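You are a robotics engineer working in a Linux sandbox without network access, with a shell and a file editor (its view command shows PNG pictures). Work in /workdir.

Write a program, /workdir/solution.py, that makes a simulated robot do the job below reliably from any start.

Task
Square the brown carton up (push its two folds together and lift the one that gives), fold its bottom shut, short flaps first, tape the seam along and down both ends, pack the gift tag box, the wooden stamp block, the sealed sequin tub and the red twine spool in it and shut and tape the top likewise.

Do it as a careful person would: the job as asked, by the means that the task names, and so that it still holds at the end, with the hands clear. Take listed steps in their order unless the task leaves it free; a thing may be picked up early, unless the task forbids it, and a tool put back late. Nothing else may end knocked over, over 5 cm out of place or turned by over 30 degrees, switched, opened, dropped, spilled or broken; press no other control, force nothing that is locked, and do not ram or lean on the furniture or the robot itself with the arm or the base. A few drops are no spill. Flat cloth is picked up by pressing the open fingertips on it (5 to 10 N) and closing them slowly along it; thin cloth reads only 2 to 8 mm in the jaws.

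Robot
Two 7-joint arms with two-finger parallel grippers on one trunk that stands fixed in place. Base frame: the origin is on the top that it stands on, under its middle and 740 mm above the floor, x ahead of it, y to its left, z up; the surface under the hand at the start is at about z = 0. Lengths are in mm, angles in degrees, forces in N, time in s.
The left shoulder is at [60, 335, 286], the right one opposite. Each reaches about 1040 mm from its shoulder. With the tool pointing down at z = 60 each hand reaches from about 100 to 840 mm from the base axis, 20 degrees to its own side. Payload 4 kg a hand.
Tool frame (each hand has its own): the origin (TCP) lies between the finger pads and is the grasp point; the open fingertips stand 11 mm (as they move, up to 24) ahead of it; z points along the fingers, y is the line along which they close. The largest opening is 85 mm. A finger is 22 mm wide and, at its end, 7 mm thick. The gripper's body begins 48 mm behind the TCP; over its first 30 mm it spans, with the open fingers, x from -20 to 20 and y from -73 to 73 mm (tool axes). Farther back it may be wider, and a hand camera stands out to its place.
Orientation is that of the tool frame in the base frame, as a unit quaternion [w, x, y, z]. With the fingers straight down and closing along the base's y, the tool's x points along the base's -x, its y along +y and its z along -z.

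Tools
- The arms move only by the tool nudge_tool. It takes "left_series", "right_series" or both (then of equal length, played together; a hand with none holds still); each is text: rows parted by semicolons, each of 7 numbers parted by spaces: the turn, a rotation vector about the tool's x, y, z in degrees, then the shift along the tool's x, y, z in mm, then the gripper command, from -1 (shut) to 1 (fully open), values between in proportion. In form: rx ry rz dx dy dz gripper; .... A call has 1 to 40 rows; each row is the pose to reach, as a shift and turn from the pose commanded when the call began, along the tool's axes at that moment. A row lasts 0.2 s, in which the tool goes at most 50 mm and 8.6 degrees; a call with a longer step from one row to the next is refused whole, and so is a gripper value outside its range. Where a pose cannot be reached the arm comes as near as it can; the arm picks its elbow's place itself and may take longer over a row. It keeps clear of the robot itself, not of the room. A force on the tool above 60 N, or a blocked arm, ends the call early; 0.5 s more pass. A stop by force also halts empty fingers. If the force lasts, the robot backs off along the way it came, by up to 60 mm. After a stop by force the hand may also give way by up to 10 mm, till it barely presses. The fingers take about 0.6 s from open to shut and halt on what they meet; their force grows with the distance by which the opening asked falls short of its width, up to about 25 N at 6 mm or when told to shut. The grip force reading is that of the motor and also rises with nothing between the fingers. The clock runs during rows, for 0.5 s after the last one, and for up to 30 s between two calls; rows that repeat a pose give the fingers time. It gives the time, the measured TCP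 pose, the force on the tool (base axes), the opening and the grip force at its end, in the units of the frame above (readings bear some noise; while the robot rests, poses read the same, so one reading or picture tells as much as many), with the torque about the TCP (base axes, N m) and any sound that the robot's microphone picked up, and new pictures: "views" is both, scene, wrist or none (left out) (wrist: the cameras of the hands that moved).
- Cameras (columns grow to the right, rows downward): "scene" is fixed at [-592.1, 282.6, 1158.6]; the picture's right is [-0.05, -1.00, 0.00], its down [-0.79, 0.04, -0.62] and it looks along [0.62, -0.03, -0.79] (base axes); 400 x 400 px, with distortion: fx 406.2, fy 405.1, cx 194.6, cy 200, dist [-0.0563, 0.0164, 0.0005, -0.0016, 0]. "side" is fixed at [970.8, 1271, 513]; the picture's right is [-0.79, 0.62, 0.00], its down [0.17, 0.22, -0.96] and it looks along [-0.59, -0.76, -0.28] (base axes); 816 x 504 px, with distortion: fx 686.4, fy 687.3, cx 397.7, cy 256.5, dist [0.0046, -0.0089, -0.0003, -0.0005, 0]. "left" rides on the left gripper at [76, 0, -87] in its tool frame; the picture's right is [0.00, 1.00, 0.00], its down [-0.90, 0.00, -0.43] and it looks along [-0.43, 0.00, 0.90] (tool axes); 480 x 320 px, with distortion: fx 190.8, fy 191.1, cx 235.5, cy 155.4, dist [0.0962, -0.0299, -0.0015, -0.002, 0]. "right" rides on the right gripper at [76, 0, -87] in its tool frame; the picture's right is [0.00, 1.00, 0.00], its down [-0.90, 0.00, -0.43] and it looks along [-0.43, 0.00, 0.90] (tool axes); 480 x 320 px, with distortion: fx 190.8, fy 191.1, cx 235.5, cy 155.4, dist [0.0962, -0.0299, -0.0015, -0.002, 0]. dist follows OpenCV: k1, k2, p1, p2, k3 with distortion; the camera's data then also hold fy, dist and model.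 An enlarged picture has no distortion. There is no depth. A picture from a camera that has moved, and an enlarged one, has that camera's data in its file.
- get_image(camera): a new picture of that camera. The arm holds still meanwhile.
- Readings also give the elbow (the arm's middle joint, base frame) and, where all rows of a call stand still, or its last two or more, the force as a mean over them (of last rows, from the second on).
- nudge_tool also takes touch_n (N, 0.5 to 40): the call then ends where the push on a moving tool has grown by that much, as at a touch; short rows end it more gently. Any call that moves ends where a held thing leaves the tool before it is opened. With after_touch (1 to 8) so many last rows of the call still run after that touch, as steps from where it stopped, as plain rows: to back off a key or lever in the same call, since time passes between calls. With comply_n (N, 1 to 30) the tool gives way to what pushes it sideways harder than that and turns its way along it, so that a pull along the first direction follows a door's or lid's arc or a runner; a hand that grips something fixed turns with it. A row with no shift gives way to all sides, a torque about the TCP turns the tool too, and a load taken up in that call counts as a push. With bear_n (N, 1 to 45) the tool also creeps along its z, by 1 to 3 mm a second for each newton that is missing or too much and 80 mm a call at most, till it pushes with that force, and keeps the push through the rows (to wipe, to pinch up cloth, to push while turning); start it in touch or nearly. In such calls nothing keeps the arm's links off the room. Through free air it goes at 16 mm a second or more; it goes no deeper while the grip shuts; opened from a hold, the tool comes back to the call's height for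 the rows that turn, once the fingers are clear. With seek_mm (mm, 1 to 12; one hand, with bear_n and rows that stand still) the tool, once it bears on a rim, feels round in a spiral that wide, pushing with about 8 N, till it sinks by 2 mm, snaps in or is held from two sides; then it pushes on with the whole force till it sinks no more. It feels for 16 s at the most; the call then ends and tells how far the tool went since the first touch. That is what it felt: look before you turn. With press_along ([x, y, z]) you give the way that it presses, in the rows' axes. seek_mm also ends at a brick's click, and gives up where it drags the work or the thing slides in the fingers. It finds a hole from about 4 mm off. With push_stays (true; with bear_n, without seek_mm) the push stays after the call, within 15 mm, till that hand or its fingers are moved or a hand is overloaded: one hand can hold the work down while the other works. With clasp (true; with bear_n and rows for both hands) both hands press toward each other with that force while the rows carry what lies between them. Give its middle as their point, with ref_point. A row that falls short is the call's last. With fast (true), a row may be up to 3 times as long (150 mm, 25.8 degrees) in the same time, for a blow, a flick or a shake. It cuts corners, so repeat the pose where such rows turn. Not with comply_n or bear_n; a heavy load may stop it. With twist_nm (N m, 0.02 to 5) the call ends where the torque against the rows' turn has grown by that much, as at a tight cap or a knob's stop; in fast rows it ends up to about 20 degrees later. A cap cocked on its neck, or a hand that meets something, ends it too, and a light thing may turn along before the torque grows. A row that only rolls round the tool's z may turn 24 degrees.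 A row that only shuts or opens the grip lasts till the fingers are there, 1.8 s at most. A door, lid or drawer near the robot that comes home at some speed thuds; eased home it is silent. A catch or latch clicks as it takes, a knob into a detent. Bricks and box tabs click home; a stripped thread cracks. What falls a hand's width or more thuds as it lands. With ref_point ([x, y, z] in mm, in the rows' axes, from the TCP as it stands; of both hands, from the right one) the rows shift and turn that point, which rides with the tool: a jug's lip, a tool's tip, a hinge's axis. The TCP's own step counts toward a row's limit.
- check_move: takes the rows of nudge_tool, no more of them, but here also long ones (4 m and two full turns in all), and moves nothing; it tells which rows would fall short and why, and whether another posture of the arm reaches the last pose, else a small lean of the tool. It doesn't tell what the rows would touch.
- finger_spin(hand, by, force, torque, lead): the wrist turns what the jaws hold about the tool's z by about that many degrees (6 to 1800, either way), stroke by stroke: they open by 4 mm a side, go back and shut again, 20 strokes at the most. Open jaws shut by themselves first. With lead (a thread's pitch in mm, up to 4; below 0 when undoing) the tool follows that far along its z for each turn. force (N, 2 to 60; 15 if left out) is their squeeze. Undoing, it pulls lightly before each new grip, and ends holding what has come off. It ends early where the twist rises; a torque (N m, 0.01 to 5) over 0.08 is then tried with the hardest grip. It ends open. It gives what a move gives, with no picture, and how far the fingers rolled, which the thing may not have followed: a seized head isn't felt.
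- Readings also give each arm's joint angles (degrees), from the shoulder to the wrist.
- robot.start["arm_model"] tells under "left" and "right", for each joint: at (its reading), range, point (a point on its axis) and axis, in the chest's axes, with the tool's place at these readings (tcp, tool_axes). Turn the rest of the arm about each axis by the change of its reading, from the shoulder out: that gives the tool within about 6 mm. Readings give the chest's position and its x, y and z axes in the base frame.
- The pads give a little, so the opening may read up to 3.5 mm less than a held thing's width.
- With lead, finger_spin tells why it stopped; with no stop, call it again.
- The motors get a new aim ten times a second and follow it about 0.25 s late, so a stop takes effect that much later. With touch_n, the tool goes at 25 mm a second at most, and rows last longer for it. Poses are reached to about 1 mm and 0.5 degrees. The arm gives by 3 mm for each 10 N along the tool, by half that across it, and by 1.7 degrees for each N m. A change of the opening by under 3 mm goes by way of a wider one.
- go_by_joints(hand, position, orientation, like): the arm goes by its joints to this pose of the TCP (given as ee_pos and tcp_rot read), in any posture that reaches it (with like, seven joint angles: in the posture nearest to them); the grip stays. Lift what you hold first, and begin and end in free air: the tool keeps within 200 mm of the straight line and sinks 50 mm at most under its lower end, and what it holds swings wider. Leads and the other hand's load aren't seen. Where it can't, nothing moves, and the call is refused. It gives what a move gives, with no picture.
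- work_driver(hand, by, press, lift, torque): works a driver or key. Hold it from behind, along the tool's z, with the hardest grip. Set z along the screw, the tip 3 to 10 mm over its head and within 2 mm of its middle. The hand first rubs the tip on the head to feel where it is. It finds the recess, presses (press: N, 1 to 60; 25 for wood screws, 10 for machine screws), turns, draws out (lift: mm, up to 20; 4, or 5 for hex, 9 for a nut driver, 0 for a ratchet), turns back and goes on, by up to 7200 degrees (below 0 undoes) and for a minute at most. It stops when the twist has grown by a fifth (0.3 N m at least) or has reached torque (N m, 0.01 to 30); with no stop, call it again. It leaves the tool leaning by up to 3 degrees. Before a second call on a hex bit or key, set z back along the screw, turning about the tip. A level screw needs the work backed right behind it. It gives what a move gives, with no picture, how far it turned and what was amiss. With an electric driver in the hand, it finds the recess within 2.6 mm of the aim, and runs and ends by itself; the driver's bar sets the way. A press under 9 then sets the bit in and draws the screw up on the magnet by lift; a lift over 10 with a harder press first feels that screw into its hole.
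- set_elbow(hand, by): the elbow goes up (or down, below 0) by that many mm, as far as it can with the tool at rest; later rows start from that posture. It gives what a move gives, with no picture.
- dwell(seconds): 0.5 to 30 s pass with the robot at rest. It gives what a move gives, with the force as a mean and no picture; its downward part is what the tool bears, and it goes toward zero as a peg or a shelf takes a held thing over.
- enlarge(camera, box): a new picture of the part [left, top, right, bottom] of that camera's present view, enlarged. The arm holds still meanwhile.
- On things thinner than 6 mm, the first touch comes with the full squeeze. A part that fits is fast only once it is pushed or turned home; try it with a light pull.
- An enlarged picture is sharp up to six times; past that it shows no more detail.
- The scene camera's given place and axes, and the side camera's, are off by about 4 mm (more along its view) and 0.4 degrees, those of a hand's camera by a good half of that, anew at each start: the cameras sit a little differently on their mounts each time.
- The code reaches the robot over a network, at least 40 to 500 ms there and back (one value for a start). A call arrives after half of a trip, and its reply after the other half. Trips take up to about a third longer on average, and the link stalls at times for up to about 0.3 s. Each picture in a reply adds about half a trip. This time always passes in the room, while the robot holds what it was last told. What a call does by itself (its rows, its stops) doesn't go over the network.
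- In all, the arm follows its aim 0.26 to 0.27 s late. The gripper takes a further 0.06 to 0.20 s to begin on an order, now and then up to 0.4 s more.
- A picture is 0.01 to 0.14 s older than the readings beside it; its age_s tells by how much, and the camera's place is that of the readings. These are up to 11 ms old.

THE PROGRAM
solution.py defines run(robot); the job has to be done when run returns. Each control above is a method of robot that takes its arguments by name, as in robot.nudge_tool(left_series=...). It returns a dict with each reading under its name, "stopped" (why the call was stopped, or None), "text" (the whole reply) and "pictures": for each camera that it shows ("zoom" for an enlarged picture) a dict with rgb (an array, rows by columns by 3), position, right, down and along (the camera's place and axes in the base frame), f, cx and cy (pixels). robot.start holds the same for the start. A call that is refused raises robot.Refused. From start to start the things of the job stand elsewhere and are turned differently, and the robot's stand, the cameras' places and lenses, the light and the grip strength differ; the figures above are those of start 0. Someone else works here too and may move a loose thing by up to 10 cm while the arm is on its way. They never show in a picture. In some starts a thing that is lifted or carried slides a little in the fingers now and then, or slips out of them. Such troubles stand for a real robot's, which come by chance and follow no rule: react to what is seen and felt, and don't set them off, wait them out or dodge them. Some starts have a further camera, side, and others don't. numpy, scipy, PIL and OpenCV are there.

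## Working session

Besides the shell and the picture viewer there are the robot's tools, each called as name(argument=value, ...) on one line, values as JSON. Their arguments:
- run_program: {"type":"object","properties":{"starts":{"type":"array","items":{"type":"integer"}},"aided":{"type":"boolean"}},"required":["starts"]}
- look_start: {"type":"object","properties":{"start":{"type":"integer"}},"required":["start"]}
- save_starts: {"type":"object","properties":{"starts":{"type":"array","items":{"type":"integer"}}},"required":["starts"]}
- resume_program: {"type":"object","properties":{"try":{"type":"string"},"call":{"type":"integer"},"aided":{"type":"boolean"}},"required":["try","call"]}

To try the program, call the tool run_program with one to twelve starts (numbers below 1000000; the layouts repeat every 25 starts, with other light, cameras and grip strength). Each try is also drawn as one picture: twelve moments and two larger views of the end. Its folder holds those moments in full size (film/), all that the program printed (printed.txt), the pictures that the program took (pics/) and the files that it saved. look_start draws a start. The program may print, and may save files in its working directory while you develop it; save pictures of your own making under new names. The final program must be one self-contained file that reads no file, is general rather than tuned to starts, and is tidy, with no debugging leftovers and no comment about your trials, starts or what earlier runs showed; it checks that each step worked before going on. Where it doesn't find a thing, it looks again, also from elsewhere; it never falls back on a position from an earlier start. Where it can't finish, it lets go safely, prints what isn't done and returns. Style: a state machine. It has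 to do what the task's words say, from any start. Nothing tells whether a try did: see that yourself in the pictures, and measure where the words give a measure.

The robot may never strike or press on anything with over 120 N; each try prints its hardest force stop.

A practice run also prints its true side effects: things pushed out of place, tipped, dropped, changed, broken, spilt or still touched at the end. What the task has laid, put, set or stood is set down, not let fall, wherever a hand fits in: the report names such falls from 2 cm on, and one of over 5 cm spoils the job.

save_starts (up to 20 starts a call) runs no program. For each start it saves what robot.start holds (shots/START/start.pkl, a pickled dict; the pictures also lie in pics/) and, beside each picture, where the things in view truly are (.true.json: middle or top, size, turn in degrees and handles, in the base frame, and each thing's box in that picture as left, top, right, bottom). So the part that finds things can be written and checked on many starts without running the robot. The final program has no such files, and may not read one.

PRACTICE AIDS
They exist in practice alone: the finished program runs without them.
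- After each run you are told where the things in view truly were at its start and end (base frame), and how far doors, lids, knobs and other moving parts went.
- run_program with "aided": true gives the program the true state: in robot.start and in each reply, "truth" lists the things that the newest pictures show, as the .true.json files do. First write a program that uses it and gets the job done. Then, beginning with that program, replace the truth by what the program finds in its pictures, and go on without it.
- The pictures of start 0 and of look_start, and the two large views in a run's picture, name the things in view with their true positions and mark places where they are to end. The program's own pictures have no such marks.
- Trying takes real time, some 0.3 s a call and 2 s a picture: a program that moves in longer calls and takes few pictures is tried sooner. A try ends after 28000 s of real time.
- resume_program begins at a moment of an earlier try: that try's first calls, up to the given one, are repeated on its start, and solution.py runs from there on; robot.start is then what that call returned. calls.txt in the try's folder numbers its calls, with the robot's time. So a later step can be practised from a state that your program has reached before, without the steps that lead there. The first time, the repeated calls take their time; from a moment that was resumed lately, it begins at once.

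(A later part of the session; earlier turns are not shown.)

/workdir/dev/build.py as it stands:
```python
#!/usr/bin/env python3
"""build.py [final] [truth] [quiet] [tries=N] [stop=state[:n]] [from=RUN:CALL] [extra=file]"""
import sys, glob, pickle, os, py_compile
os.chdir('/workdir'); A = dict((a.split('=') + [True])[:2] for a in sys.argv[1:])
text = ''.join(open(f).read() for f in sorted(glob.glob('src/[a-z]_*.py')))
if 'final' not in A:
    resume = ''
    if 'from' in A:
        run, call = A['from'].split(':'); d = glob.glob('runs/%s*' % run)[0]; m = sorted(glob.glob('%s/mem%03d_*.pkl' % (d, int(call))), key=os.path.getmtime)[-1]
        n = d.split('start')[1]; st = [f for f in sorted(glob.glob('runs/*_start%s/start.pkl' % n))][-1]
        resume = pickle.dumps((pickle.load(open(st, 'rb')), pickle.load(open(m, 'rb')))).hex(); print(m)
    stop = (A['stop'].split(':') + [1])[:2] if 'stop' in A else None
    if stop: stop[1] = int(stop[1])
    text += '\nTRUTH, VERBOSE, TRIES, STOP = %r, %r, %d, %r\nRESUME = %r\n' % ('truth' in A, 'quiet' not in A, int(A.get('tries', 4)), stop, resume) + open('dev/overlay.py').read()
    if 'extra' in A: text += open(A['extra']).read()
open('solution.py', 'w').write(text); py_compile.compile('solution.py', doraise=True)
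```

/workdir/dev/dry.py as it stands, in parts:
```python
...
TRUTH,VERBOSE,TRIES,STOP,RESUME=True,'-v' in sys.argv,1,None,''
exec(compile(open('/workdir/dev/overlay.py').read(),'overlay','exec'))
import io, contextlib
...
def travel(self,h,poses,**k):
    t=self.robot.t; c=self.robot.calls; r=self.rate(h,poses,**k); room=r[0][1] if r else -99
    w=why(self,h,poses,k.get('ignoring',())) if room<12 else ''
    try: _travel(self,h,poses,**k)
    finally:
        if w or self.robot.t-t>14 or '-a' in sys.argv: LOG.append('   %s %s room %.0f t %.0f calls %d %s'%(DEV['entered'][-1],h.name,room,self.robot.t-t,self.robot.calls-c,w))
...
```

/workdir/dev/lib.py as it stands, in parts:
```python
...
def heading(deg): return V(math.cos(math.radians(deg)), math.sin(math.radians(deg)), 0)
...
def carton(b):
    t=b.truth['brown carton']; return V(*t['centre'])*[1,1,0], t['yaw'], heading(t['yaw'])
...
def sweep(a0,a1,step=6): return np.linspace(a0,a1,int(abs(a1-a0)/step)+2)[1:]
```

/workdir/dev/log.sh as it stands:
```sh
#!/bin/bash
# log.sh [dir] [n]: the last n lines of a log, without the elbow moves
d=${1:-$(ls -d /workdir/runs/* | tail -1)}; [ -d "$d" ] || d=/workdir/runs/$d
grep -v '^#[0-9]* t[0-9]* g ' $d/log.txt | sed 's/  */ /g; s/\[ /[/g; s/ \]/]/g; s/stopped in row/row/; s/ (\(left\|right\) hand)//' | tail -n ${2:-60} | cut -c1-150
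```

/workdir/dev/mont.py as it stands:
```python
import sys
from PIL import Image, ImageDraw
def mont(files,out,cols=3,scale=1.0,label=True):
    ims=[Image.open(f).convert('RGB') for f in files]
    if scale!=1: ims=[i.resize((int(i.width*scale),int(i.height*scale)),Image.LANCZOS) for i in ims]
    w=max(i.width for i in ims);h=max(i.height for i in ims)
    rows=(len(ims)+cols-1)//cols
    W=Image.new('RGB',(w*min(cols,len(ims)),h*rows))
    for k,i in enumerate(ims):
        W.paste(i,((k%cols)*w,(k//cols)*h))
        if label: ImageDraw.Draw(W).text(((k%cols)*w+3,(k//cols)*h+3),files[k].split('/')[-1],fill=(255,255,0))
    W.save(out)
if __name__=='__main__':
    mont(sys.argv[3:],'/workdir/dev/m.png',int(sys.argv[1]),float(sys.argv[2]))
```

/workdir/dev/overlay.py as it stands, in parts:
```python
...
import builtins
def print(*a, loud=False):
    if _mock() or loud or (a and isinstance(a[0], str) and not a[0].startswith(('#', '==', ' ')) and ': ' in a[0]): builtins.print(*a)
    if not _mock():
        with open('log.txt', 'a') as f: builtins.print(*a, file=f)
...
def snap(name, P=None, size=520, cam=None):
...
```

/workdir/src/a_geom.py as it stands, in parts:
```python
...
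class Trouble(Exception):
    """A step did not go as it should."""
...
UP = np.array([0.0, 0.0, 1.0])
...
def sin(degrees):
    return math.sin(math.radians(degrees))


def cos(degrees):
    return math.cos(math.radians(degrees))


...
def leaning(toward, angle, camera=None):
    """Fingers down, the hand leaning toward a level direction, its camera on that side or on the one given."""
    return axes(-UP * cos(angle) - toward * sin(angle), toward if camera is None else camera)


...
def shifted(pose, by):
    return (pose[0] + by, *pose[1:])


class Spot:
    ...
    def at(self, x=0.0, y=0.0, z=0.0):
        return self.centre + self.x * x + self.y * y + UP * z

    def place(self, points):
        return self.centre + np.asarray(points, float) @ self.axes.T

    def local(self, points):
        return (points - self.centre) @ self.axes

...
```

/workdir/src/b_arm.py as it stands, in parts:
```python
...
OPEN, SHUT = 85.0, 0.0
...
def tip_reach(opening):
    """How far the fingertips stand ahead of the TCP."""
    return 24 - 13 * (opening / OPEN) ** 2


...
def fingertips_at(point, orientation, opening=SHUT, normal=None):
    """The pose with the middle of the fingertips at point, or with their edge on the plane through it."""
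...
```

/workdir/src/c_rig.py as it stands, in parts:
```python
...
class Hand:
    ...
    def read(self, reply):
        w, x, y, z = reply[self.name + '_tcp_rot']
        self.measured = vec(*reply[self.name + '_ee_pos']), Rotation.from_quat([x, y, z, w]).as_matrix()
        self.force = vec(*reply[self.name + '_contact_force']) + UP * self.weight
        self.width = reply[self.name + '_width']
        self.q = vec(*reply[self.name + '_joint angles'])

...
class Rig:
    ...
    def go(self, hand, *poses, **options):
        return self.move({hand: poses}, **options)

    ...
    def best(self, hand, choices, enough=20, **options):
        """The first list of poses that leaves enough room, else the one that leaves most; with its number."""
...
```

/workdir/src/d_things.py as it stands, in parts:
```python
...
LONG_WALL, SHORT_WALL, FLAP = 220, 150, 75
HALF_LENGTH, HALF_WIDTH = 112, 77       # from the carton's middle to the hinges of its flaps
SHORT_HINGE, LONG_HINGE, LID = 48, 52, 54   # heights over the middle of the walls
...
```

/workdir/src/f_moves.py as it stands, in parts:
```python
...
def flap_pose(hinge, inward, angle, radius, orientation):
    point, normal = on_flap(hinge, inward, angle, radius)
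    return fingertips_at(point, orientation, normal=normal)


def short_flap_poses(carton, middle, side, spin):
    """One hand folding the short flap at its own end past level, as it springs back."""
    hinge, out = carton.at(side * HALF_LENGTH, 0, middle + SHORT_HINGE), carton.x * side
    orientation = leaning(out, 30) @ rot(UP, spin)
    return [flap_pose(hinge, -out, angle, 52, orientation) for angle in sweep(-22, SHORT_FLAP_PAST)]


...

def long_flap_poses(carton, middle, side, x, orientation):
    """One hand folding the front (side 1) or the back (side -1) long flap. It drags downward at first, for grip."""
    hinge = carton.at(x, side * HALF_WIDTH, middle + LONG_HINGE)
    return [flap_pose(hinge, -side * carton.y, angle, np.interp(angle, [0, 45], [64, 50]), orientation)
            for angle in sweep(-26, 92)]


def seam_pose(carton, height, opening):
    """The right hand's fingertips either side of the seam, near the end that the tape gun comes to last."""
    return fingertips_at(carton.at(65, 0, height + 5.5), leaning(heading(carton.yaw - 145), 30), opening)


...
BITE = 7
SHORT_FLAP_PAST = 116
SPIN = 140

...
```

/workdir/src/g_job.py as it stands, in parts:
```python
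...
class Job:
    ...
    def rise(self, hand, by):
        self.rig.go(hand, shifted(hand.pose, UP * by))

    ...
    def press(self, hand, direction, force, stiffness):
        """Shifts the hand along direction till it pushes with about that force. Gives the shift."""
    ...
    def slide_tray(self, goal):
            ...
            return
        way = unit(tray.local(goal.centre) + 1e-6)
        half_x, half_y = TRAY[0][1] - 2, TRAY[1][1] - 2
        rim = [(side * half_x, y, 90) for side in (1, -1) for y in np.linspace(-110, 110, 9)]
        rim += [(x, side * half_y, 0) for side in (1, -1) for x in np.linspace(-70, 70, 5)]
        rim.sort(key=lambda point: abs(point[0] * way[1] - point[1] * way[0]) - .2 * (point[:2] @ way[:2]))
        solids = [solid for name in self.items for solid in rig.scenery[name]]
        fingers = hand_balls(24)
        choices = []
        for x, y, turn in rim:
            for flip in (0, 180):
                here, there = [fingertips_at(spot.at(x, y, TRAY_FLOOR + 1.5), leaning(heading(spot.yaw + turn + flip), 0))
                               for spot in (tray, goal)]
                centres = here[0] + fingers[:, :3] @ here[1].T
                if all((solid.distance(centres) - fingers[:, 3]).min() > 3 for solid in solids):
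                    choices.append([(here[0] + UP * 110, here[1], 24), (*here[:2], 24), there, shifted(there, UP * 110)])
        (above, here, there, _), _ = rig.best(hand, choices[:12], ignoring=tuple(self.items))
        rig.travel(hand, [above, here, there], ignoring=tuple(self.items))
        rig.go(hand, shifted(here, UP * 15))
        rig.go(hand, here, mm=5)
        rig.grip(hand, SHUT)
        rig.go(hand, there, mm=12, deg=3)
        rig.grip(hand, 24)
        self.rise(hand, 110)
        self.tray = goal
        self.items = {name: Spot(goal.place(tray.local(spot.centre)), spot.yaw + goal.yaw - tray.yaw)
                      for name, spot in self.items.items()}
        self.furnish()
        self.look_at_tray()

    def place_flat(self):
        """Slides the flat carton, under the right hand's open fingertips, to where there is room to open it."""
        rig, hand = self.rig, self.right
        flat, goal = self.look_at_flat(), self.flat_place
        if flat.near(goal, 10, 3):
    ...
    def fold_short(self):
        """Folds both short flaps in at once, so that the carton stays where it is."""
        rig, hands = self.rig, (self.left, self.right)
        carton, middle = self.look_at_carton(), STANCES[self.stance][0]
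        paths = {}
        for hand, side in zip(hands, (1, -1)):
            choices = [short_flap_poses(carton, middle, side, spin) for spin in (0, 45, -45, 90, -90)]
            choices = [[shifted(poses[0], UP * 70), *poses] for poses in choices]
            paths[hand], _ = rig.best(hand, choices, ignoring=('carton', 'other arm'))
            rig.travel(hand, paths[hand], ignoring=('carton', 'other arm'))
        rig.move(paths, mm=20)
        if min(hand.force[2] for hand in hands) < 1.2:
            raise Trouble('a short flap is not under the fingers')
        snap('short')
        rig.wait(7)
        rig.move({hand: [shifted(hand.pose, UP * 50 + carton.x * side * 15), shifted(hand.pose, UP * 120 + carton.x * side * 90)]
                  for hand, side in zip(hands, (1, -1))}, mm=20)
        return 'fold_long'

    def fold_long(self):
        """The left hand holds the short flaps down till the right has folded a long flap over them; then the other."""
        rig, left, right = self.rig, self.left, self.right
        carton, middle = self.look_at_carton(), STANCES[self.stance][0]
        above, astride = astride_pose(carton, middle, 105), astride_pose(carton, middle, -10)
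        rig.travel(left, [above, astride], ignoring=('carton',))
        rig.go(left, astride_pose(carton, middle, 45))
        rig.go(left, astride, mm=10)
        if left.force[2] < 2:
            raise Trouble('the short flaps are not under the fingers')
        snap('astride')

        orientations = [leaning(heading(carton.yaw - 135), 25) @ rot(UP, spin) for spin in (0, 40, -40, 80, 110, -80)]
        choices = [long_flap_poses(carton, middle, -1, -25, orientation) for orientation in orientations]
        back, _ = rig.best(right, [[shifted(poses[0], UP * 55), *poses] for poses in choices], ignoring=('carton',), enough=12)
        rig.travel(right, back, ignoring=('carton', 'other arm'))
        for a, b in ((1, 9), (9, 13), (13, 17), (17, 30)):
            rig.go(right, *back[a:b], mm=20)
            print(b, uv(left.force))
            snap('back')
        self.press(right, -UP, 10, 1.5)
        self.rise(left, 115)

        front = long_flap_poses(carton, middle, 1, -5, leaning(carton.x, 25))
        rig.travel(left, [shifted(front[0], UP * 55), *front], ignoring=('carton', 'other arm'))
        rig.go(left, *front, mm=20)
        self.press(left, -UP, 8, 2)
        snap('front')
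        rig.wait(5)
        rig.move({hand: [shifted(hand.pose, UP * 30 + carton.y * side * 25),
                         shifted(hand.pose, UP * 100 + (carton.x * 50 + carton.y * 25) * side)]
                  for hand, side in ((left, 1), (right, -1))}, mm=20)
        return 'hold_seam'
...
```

```bash
cd /workdir; dev/log.sh "" 70; d=$(ls -d runs/* | tail -1); python3 dev/mont.py 4 .5 $d/s[0-9]*.png
```

```text
== fold_short at call 104, t 0
#105 t219 n r [127.8 25.8 311.5] F [-0.3 0.4 0.4] w0 [-39 -13 -116 100 -4 61 57] 
#107 t223 n l [419.5 44.6 454.9] F [-0.3 0.4 1.] w85 [13 -5 0 84 0 101 -156] 
 truth: carton [412, -40, 127] yaw -135 tilt 90, left wall=93.4
#110 t229 n l [571.8 38.5 308.4] F [0.4 0. 0.1] w0 [-27 29 -14 76 -9 101 -32] 
#112 t234 n r [261.5 37.6 308.1] F [-0.7 1.1 -0.4] w0 [-61 -18 -129 98 -1 43 153] 
#113 t241 n l [487.1 38.5 184.6] F [0.7 1.3 3.9] w0 [-37 32 -35 103 -2 73 -42] 
#113 t241 n r [345.3 36.6 185.4] F [-0.8 -0.6 4.2] w0 [-82 -33 -144 100 -15 25 166] 
 truth: carton [418, -40, 126] yaw -135 tilt 90, left B=110.3, left wall=89.6, right B=110.4
#115 t249 d l [486.9 38.3 184.3] F [0.6 0.1 2.7] w0 [-37 32 -35 103 -2 73 -42] 
#115 t249 d r [345. 36.6 185.] F [0.4 -0.6 3.5] w0 [-82 -33 -144 100 -15 25 166] 
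#116 t252 n l [577.8 37.3 302.6] F [-0.1 -0.8 -0.2] w0 [-38 34 -34 75 -1 100 -41] 
#116 t252 n r [252.6 37.4 302.] F [0. 0.4 0.] w0 [-58 -18 -128 101 0 41 151] 
== fold_long at call 116, t 252
#117 t253 n r [167.3 30.8 305.8] F [-0.1 -1.6 0.3] w0 [-52 -12 -129 101 3 55 144] 
#119 t256 n r [127.1 27. 310.8] F [-0.5 1.3 -0.5] w0 [-36 -14 -111 100 -6 62 150] 
#121 t260 n l [397.2 38.4 454.7] F [0.7 1. 0.] w85 [-35 -8 -41 85 -6 102 -52] 
 truth: carton [418, -40, 127] yaw -135 tilt 90, left B=65.5, left wall=89.5, right B=65.8
#123 t264 n l [418.1 3.9 290.] F [-0.3 -0.8 0.2] w85 [-48 -2 -58 111 3 76 -147] 
#125 t267 n l [417.4 5.6 228.3] F [-0.6 0.2 0.2] w85 [-98 -15 -95 119 -10 66 -128] 
#126 t269 n l [416.6 5.4 176.4] F [-1.5 0.5 3.9] w85 [-109 -21 -104 126 -17 56 -119] 
 truth: carton [426, -40, 126] yaw -136 tilt 90, left B=98.3, left wall=88.7, right B=100.3
#128 t273 n r [346.4 152. 439.2] F [-0.2 -0.2 0.] w0 [-42 -28 -90 99 -2 29 142] 
#130 t277 n r [424.8 177.1 541.8] F [-0.1 0. -0.4] w0 [-52 -24 -95 99 28 4 116] 
#132 t280 n r [444.1 168.6 559.8] F [-0.8 -0.4 -0.1] w0 [-58 -21 -100 98 46 -4 101] 
#134 t283 n r [451.9 162.1 547.1] F [0.1 -0.3 0.] w0 [-66 -19 -105 98 68 -11 83] 
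#136 t288 n r [384.2 157. 306.9] F [-0.4 0.1 0.1] w0 [-97 -41 -108 78 117 -83 38] 
#137 t290 n r [386.2 116. 261.3] F [0.1 3.7 1.6] w0 [-92 -44 -109 83 114 -76 38] 
9 [0.4 -2.3 2.7]
 truth: carton [426, -43, 126] yaw -136 tilt 90, back B=9.1, front T=3.2, left B=98.7, left wall=88.5, right B=100.5
#139 t293 n r [385.7 97.2 247.2] F [-0.4 3.6 2.3] w0 [-90 -45 -109 84 113 -74 37] 
13 [0.4 -1.5 2.1]
 truth: carton [429, -62, 126] yaw -139 tilt 90, back B=9.1, front T=6.6, left B=98.6, left wall=90.1, right B=100.2
#141 t295 n r [387.5 87.5 234.] F [-0.9 9.4 7.] w0 [-89 -46 -109 85 111 -72 37] 
17 [1.3 -7.1 1.9]
 truth: carton [431, -76, 126] yaw -141 tilt 90, back B=5.9, back T=-2.5, front T=9.5, left B=98.9, left wall=90.9, right B=100.5
#143 t298 n r [386.2 72.8 208.2] F [-0.7 2.7 3.9] w0 [-88 -48 -112 86 109 -70 38] 
30 [0.2 -0.4 3.]
 truth: carton [436, -91, 126] yaw -144 tilt 90, back B=8.8, back T=-2.5, front T=3.9, left B=98.7, left wall=91.2, right B=100
#145 t300 n r [386.2 72.9 204.4] F [-0.6 3.6 3.9] w0 [-89 -48 -112 87 109 -69 39] 
#146 t302 n r [385.9 72.7 200.7] F [0. 2.8 3.4] w0 [-89 -48 -112 87 109 -69 39] 
#147 t303 n r [385.9 72.7 196.1] F [-0.1 2.9 3.2] w0 [-89 -48 -112 88 108 -69 40] 
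#148 t305 n r [385.7 72.3 192.1] F [-0.3 3.4 4.2] w0 [-89 -49 -113 88 108 -68 40] 
#149 t307 n r [385.1 72.1 188.] F [-0.6 3.3 4.2] w0 [-89 -49 -113 88 107 -68 41] 
#150 t308 n r [385.7 72.4 183.3] F [0. 3.8 4.2] w0 [-89 -49 -113 89 107 -68 41] 
fold_long: the right hand meets nothing to press on
#151 t309 n l [417.8 5.1 235.9] F [-0.5 0.5 0.] w85 [-94 -12 -94 119 -8 66 -130] 
#152 t311 n r [384.6 71.1 242.7] F [0. -0.3 0.7] w0 [-88 -46 -109 83 112 -73 35] 
Given up. Done: []
== over at call 152, t 311 fold_long
```

View /workdir/dev/m.png

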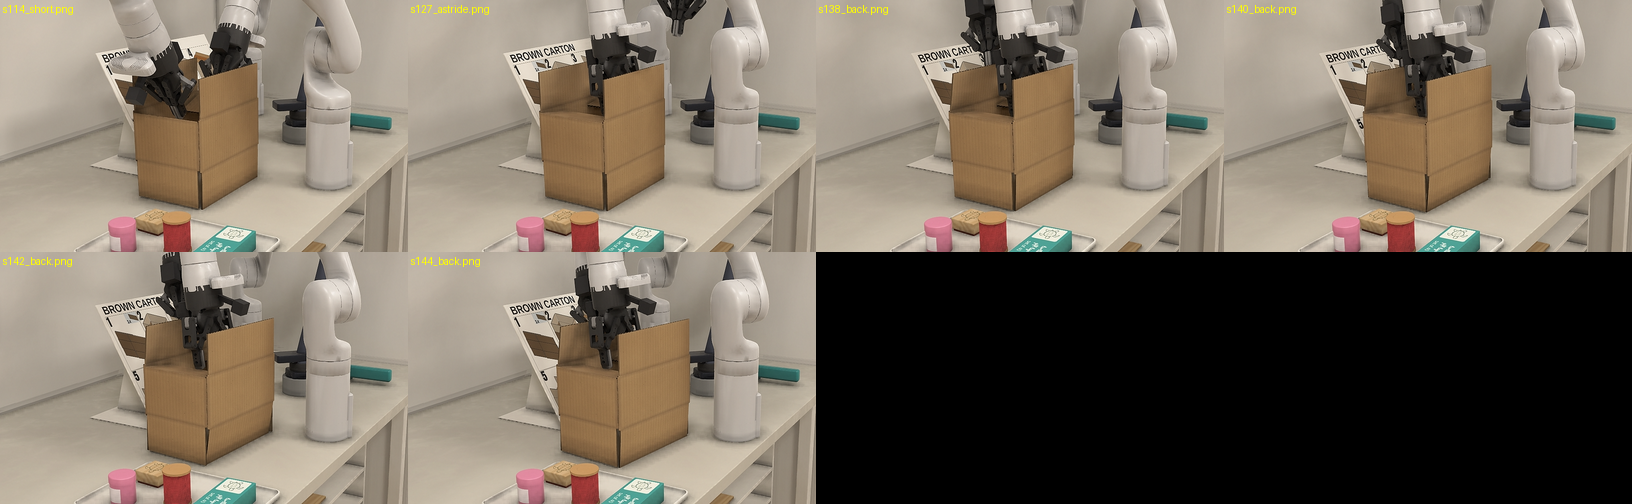

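```bash
cd /workdir; python3 - <<'E'
s=open('src/f_moves.py').read()
old=s[s.index("def long_flap_poses"):s.index("def seam_pose")]
new='''def long_flap_poses(carton, middle, side, x, orientation, first, last):
    """One hand folding the front (side 1) or the back (side -1) long flap."""
    hinge = carton.at(x, side * HALF_WIDTH, middle + LONG_HINGE)
    return [flap_pose(hinge, -side * carton.y, angle, 54, orientation) for angle in sweep(first, last)]


def edge_poses(carton, middle, x, orientation):
    """The ends of the shut fingers on the back flap's edge, drawing it in. Their weight keeps the carton in place."""
    hinge = carton.at(x, -HALF_WIDTH, middle + LONG_HINGE)
    return [fingertips_at(hinge + FLAP * (carton.y * sin(angle) + UP * cos(angle)), orientation)
            for angle in sweep(0, 42, 4)]


'''
s=s.replace(old,new)
s=s.replace("def short_flap_poses(carton, middle, side, spin):","def short_flap_poses(carton, middle, side, spin, last):").replace("sweep(-22, SHORT_FLAP_PAST)","sweep(-22, last)").replace("SHORT_FLAP_PAST = 116\n","SHORT_FLAP_PAST = {'bottom up': 138, 'upright': 117}\n")
open('src/f_moves.py','w').write(s)
s=open('src/g_job.py').read()
s=s.replace("short_flap_poses(carton, middle, side, spin) for","short_flap_poses(carton, middle, side, spin, SHORT_FLAP_PAST[self.stance]) for")
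old=s[s.index("        orientations = [leaning(heading(carton.yaw - 135), 25)"):s.index("        rig.travel(left, [shifted(front[0]")]
new='''        choices = []
        for x, lean, camera in itertools.product((-55, -75), (-115, -150), (-90, 90)):
            orientation = leaning(heading(carton.yaw + lean), 16, camera=heading(carton.yaw + camera))
            edge = edge_poses(carton, middle, x, orientation)
            choices.append([shifted(edge[0], UP * 40), *edge, *long_flap_poses(carton, middle, -1, x, orientation, 55, 68)])
        poses, _ = rig.best(right, choices, ignoring=('carton',), enough=12)
        rig.travel(right, poses, ignoring=('carton', 'other arm'))
        edge, over = poses[1:-4], poses[-4:]
        rig.go(right, shifted(edge[0], UP * 10))
        if not rig.go(right, shifted(edge[0], UP * -10), touch_n=3):
            raise Trouble('the fingertips miss the edge of the back flap')
        sink = right.pose[0][2] - edge[0][0][2] + -self.press(right, -UP, 12, 2.5)
        print('sink', sink)
        for a, b in ((0, 4), (4, 8), (8, 20)):
            rig.go(right, *[shifted(pose, UP * sink) for pose in edge[a:b]], mm=4)
            snap('back')
        rig.go(right, *over, mm=6)
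        snap('back')
        self.rise(left, 115)
        x = carton.local(fingertip(right.pose))[0]
        rig.go(right, *long_flap_poses(carton, middle, -1, x, right.pose[1], 70, 92))
        self.press(right, -UP, 12, 2)
        snap('back')

        front = long_flap_poses(carton, middle, 1, -5, leaning(carton.x, 25), -26, 92)
'''
s=s.replace(old,new).replace("fingertip(right.pose)","right.pose[0] + right.pose[1][:, 2] * tip_reach(SHUT)")
s=s.replace("""        if left.force[2] < 2:
            raise Trouble('the short flaps are not under the fingers')
""","")
open('src/g_job.py','w').write(s)
s=open('dev/overlay.py').read()
s=s.replace("def print(*a, loud=False):","def print(*a, loud=False, **k):")
open('dev/overlay.py','w').write(s)
E
timeout 500 python3 dev/dry.py 13 8 | cut -c1-200; python3 dev/build.py truth tries=1 stop=take_gun from=050_start13:104
```

```text
13 cpu 35 flat [416.7  -1. ] 45.0 tray shift 60 ['== fold_short at call 76, t 158', '== fold_short at call 247, t 549', '== over at call 353, t 781 finish']
   place_flat left room 50 t 14 calls 3 
   roll left room 50 t 16 calls 3 
   pack left room 10 t 10 calls 2 11 joint 4 step 22/23 [ -87   85 -116  121   87  108   98]
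8 cpu 13 flat [436.8  23.2] 45.0 tray shift 390 ['== fold_short at call 83, t 170', 'tape: no free way for the left arm', 'Given up. Done: []', '== over at call 149, t 312 tape']
   fold_long right room 50 t 14 calls 6 
   take_gun left room 50 t 16 calls 6 
runs/050_start13/mem104_fold_shut.pkl
```

resume_program(try="050_start13", call=104, aided=true)

```text
start 13: the program ran to its end; ended at 361 s after 69 calls; force stops 0; side effects: order tray was pushed out of place; order box back bottom is still touched; order box front bottom is still touched; picture: runs/054_start13/film.png
truly, at the start (base frame, mm): brown carton middle [113.0, 198.0, 2.0], turned -135.0 degrees; gift tag box middle [307.0, 579.0, 20.0], turned 48.0 degrees; brown carton inside top [82.0, 230.0, 79.0], turned -135.0 degrees; wooden stamp block middle [396.0, 427.0, 16.0], turned 41.0 degrees; sealed sequin tub middle [458.0, 497.0, 29.0], turned 45.0 degrees; red twine spool middle [375.0, 526.0, 34.0], turned -135.0 degrees; carton leaflet middle [325.0, -14.0, 133.0], turned -135.0 degrees; order tray middle [371.0, 515.0, 5.0], turned 45.0 degrees
truly, at the end (base frame, mm): brown carton middle [277.0, 322.0, 126.0], turned -137.0 degrees; gift tag box middle [350.0, 621.0, 20.0], turned 48.0 degrees; brown carton inside top [329.0, 266.0, 171.0], turned -137.0 degrees; wooden stamp block middle [438.0, 469.0, 16.0], turned 41.0 degrees; sealed sequin tub middle [500.0, 538.0, 29.0], turned 45.0 degrees; red twine spool middle [417.0, 568.0, 34.0], turned -135.0 degrees; brown carton left bottom flap middle [380.0, 315.0, 173.0], turned to 90.0 degrees (shut 90.0, open 0.0); brown carton back bottom flap middle [351.0, 233.0, 177.0], turned to 90.3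 degrees (shut 90.0, open 0.0); brown carton front bottom flap middle [303.0, 294.0, 177.0], turned to 90.3 degrees (shut 90.0, open 0.0); brown carton left wall middle [409.0, 340.0, 126.0], turned to 87.4 degrees (shut 90.0, open 0.0); brown carton back wall middle [377.0, 205.0, 126.0], turned to 92.6 degrees (shut 90.0, open 0.0); brown carton right bottom flap middle [274.0, 212.0, 173.0], turned to 90.0 degrees (shut 90.0, open 0.0); brown carton left top flap middle [409.0, 340.0, 42.0], turned to 0.0 degrees (shut 90.0, open 0.0); brown carton right wall middle [245.0, 187.0, 126.0], turned to 87.4 degrees (shut 90.0, open 0.0); brown carton back top flap middle [377.0, 205.0, 38.0], turned to 0.5 degrees (shut 90.0, open 0.0); brown carton front top flap middle [277.0, 321.0, 38.0], turned to 1.2 degrees (shut 90.0, open 0.0)
truly, parts that move: brown carton left bottom flap turns from 90 (shut) to 0 (open) degrees: 0 at the start, 0 to 134.4 on the way, 90 at the end; brown carton right bottom flap turns from 90 (shut) to 0 (open) degrees: 0.1 at the start, 0.1 to 135.1 on the way, 90 at the end; brown carton right wall turns from 90 (shut) to 0 (open) degrees: 93.4 at the start, 87.4 to 93.4 on the way, 87.4 at the end; brown carton left wall turns from 90 (shut) to 0 (open) degrees: 93.4 at the start, 87.4 to 93.4 on the way, 87.4 at the end; brown carton front bottom flap turns from 90 (shut) to 0 (open) degrees: 0.1 at the start, 0.1 to 90.3 on the way, 90.3 at the end; brown carton back bottom flap turns from 90 (shut) to 0 (open) degrees: 0 at the start, -0.3 to 90.3 on the way, 90.3 at the end; brown carton right top flap turns from 90 (shut) to 0 (open) degrees: -0 at the start, -0 to -0 on the way, -0 at the end; brown carton left top flap turns from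 90 (shut) to 0 (open) degrees: 0 at the start, 0 to 0 on the way, 0 at the end
== over at call 173, t 360 take_gun
```

```bash
cd /workdir; dev/log.sh "" 70 | sed -n '/fold_long/,$p'; d=$(ls -d runs/* | tail -1); python3 dev/mont.py 4 .5 $d/s[0-9]*.png
```

```text
== fold_long at call 116, t 253
#117 t254 n r [161.9 32.7 302.] F [-0.1 0.4 -1.] w0 [-52 -12 -129 102 3 55 144] 
#119 t257 n r [126.6 27.9 310.3] F [-0.6 0. 0.3] w0 [-36 -14 -112 100 -5 62 150] 
#121 t261 n l [396.1 39.3 454.1] F [0.2 -0.5 0.1] w85 [-37 -9 -43 85 -6 101 -52] 
 truth: carton [416, -40, 127] yaw -135 tilt 90, left B=80.7, left wall=89.5, right B=81
#123 t265 n l [415.6 4.5 288.8] F [-0.8 0. 0.2] w85 [-47 -2 -58 112 3 76 -147] 
#125 t268 n l [414.4 5.4 228.5] F [-0.6 0.2 0.3] w85 [-96 -15 -94 119 -10 66 -128] 
#126 t270 n l [415.4 6.7 176.5] F [-0.3 -0.1 1.9] w85 [-108 -21 -103 126 -17 56 -120] 
 truth: carton [416, -39, 127] yaw -135 tilt 90, left B=99.3, left wall=89.3, right B=99.7
#128 t275 n r [396.1 159.9 577.3] F [0.6 0.3 -1.4] w0 [-42 -26 -86 94 14 14 154] 
#130 t279 n r [427.7 112.8 668.] F [-0.3 -0.8 0.8] w0 [-48 -21 -91 91 54 -6 140] 
#132 t285 n r [336.5 119.1 316.4] F [-0.5 0.2 0.4] w0 [-94 -40 -109 71 126 -92 112] 
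#134 t288 n r [338.2 121. 287.1] F [-0.6 0.2 0.1] w0 [-92 -47 -100 74 118 -95 118] 
#135 t289 n r [337.1 121. 276.5] F [-0.1 0.5 1.1] w0 [-91 -47 -100 76 118 -93 120] row 1: touch
#136 t291 n r [337.1 120.3 276.] F [-1.4 -0.3 6.5] w0 [-91 -47 -100 77 118 -93 120] 
#137 t293 n r [336.9 120.5 276.] F [-1.6 -0.1 10.1] w0 [-91 -47 -100 77 118 -93 120] 
sink -6.130280702519654
#138 t295 n r [337.3 106.5 274.7] F [-4.8 1.4 12.6] w0 [-90 -48 -100 76 117 -93 118] 
 truth: carton [417, -40, 126] yaw -135 tilt 90, back B=10.9, left B=98.7, left wall=89.4, right B=99.1
#140 t298 n r [337.1 86. 268.8] F [-1.6 -0.7 12.7] w0 [-88 -48 -100 76 116 -92 116] 
 truth: carton [416, -40, 126] yaw -135 tilt 90, back B=26.4, front T=1.8, left B=98.7, left wall=89.4, right B=99
#142 t301 n r [337.2 68.7 255.2] F [-0.1 -2.1 9.1] w0 [-86 -50 -101 77 115 -90 115] 
 truth: carton [416, -39, 126] yaw -135 tilt 90, back B=44.4, left B=98.5, left wall=89.4, right B=98.9
#144 t304 n r [338.1 71.8 227.8] F [0.8 0.5 4.4] w0 [-86 -51 -102 80 114 -88 118] 
 truth: carton [417, -38, 126] yaw -135 tilt 90, back B=65.1, left B=98.6, left wall=89.4, right B=99
#146 t306 n l [415.6 7.5 292.4] F [-0.9 0.5 -0.2] w85 [-76 -11 -77 111 -5 77 -134] 
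#147 t308 n r [338. 65.2 208.] F [-1.6 0.6 6.4] w0 [-86 -53 -102 82 112 -86 118] 
#148 t310 n r [337.9 65. 204.9] F [-1.1 0.1 5.5] w0 [-85 -53 -102 82 112 -86 118] 
#149 t311 n r [337.9 64.8 204.1] F [-1.4 -1. 8.8] w0 [-85 -53 -102 82 112 -86 119] 
#150 t313 n r [337.9 64.9 204.] F [-1.5 -0.8 11.4] w0 [-85 -53 -102 82 112 -86 119] 
 truth: carton [416, -39, 126] yaw -135 tilt 90, back B=90.3, left B=90, left wall=89.3, right B=90
#152 t317 n l [419.3 -73.3 298.4] F [0.3 -0.3 -0.1] w0 [-92 22 -90 111 3 88 -47] 
#154 t325 n l [419.3 15. 207.4] F [-2.3 -0.4 6.2] w0 [-61 42 -84 115 20 71 -78] 
#155 t326 n l [419.5 15. 205.6] F [-3.3 -1.2 5.9] w0 [-61 42 -83 115 20 71 -78] 
#156 t328 n l [419.4 15.1 204.8] F [-1.3 -0.6 5.9] w0 [-61 42 -83 115 20 71 -78] 
#157 t329 n l [419.3 15.1 204.6] F [-0.5 -1.9 8.4] w0 [-61 42 -83 115 20 71 -78] 
 truth: carton [421, -28, 126] yaw -140 tilt 90, back B=90.3, front B=90.3, front T=1.6, left B=90, left wall=92.4, right B=90
#159 t336 d l [419.3 15.1 204.6] F [-0.1 -2.7 7.9] w0 [-61 42 -83 115 20 71 -78] 
#159 t336 d r [340. 67.2 203.9] F [2.7 1.3 9.6] w0 [-86 -53 -102 82 112 -85 119] 
#160 t338 n l [470.4 -10. 301.3] F [-0.5 -0.1 0.] w0 [-69 40 -91 99 16 91 -71] 
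#160 t338 n r [287.7 90.5 296.8] F [-0.2 -0.5 -1.4] w0 [-81 -43 -95 83 121 -92 117] 
== hold_seam at call 160, t 338
#161 t339 n r [284. 84.1 323.8] F [0.1 -0.3 0.7] w0 [-72 -42 -88 85 122 -88 112] 
#162 t341 n r [253.4 65.5 331.7] F [-0.5 -0.2 -0.1] w0 [-61 -42 -81 89 125 -84 108] 
#164 t344 n r [127. 27.7 310.5] F [0.1 0.4 0.3] w0 [-32 -42 -74 100 139 -78 95] 
#165 t345 n l [396.7 38.2 382.9] F [-0.1 1.1 -0.2] w85 [-82 17 -118 98 15 90 -82] 
 truth: carton [421, -31, 127] yaw -138 tilt 90, back B=53.1, front B=52.8, left B=87.6, left wall=90.5, right B=87.6
#167 t349 n l [706.4 27.3 308.3] F [-0.1 0.4 0.] w85 [-48 51 -74 57 37 108 -55] 
#169 t354 n r [478.1 49.6 295.] F [-0.1 -0.1 -0.2] w85 [-92 -54 -100 63 103 -79 52] 
#170 t355 n r [479.1 52.3 249.6] F [0.1 0.1 0.7] w85 [-91 -57 -101 69 100 -75 57] 
#171 t358 n r [473.3 53.4 205.6] F [1.2 -0.4 7.] w31 [-90 -59 -104 75 97 -71 63] 
#172 t360 n r [473.5 53.7 203.5] F [-2.3 0.4 12.7] w32 [-90 -59 -104 76 96 -70 64] 
== take_gun at call 172, t 360
 truth: carton [424, -32, 126] yaw -137 tilt 90, back B=90.3, front B=90.3, left B=90, left wall=87.4, right B=90
== over at call 173, t 360 take_gun
```

View /workdir/dev/m.png

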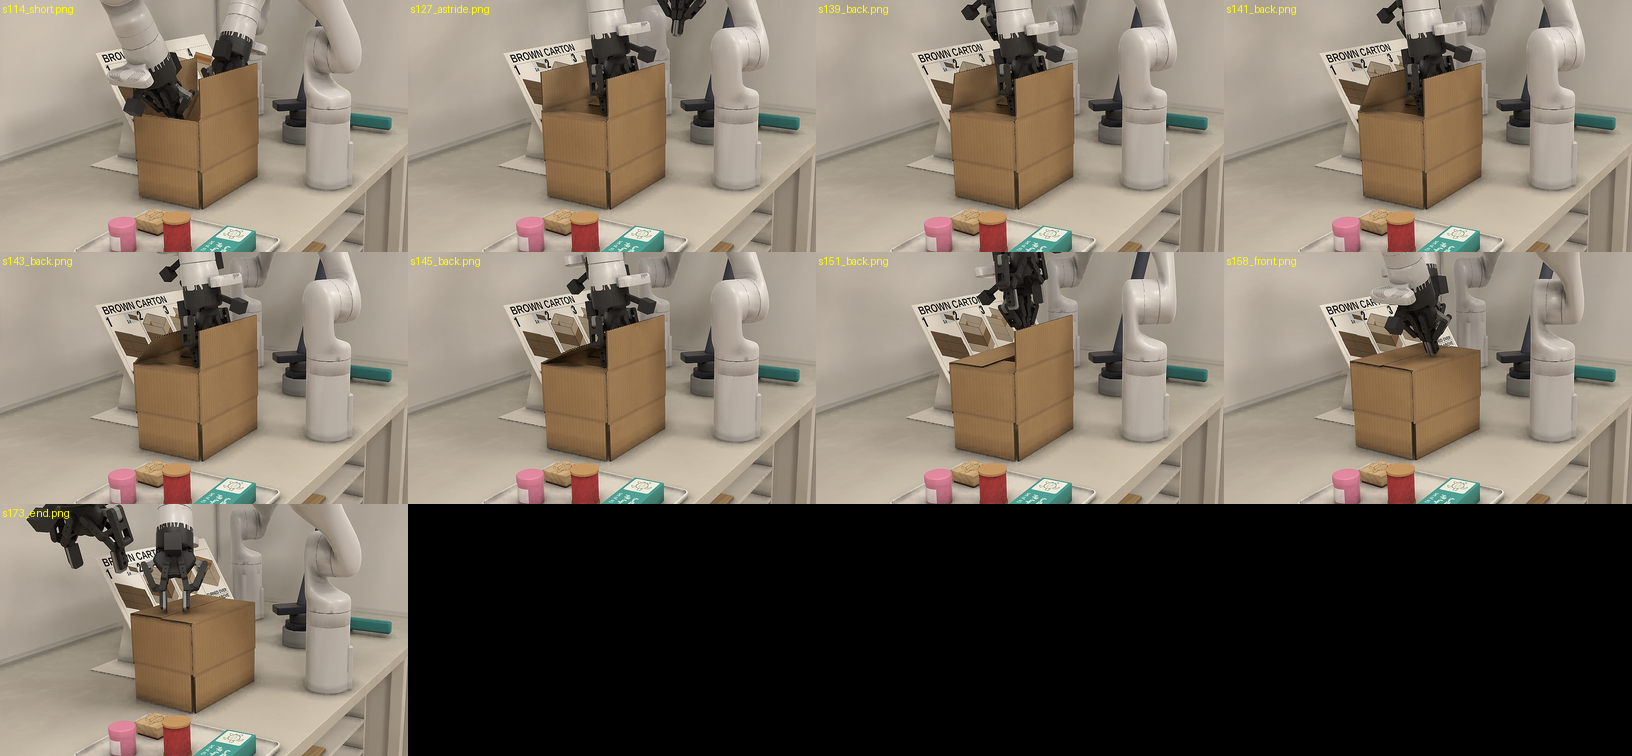

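```bash
cd /workdir; ls; wc -l src/*.py dev/*.py
```

```text
__pycache__
dev
pics
runs
shots
solution.py
src
start0
   160 src/a_geom.py
   174 src/b_arm.py
   200 src/c_rig.py
    68 src/d_things.py
   128 src/f_moves.py
   537 src/g_job.py
    16 dev/build.py
    40 dev/dry.py
    16 dev/e1.py
    24 dev/e2.py
    11 dev/e3.py
    18 dev/geo.py
     9 dev/hex.py
     1 dev/hex_start.py
    17 dev/layouts.py
   360 dev/lib.py
   127 dev/lib0.py
   184 dev/lib1.py
    49 dev/lib2.py
    40 dev/mock.py
    14 dev/mont.py
    56 dev/off.py
   112 dev/overlay.py
     6 dev/t.py
    10 dev/tab.py
    30 dev/x1.py
    25 dev/x2.py
    17 dev/x3.py
  2449 total
```

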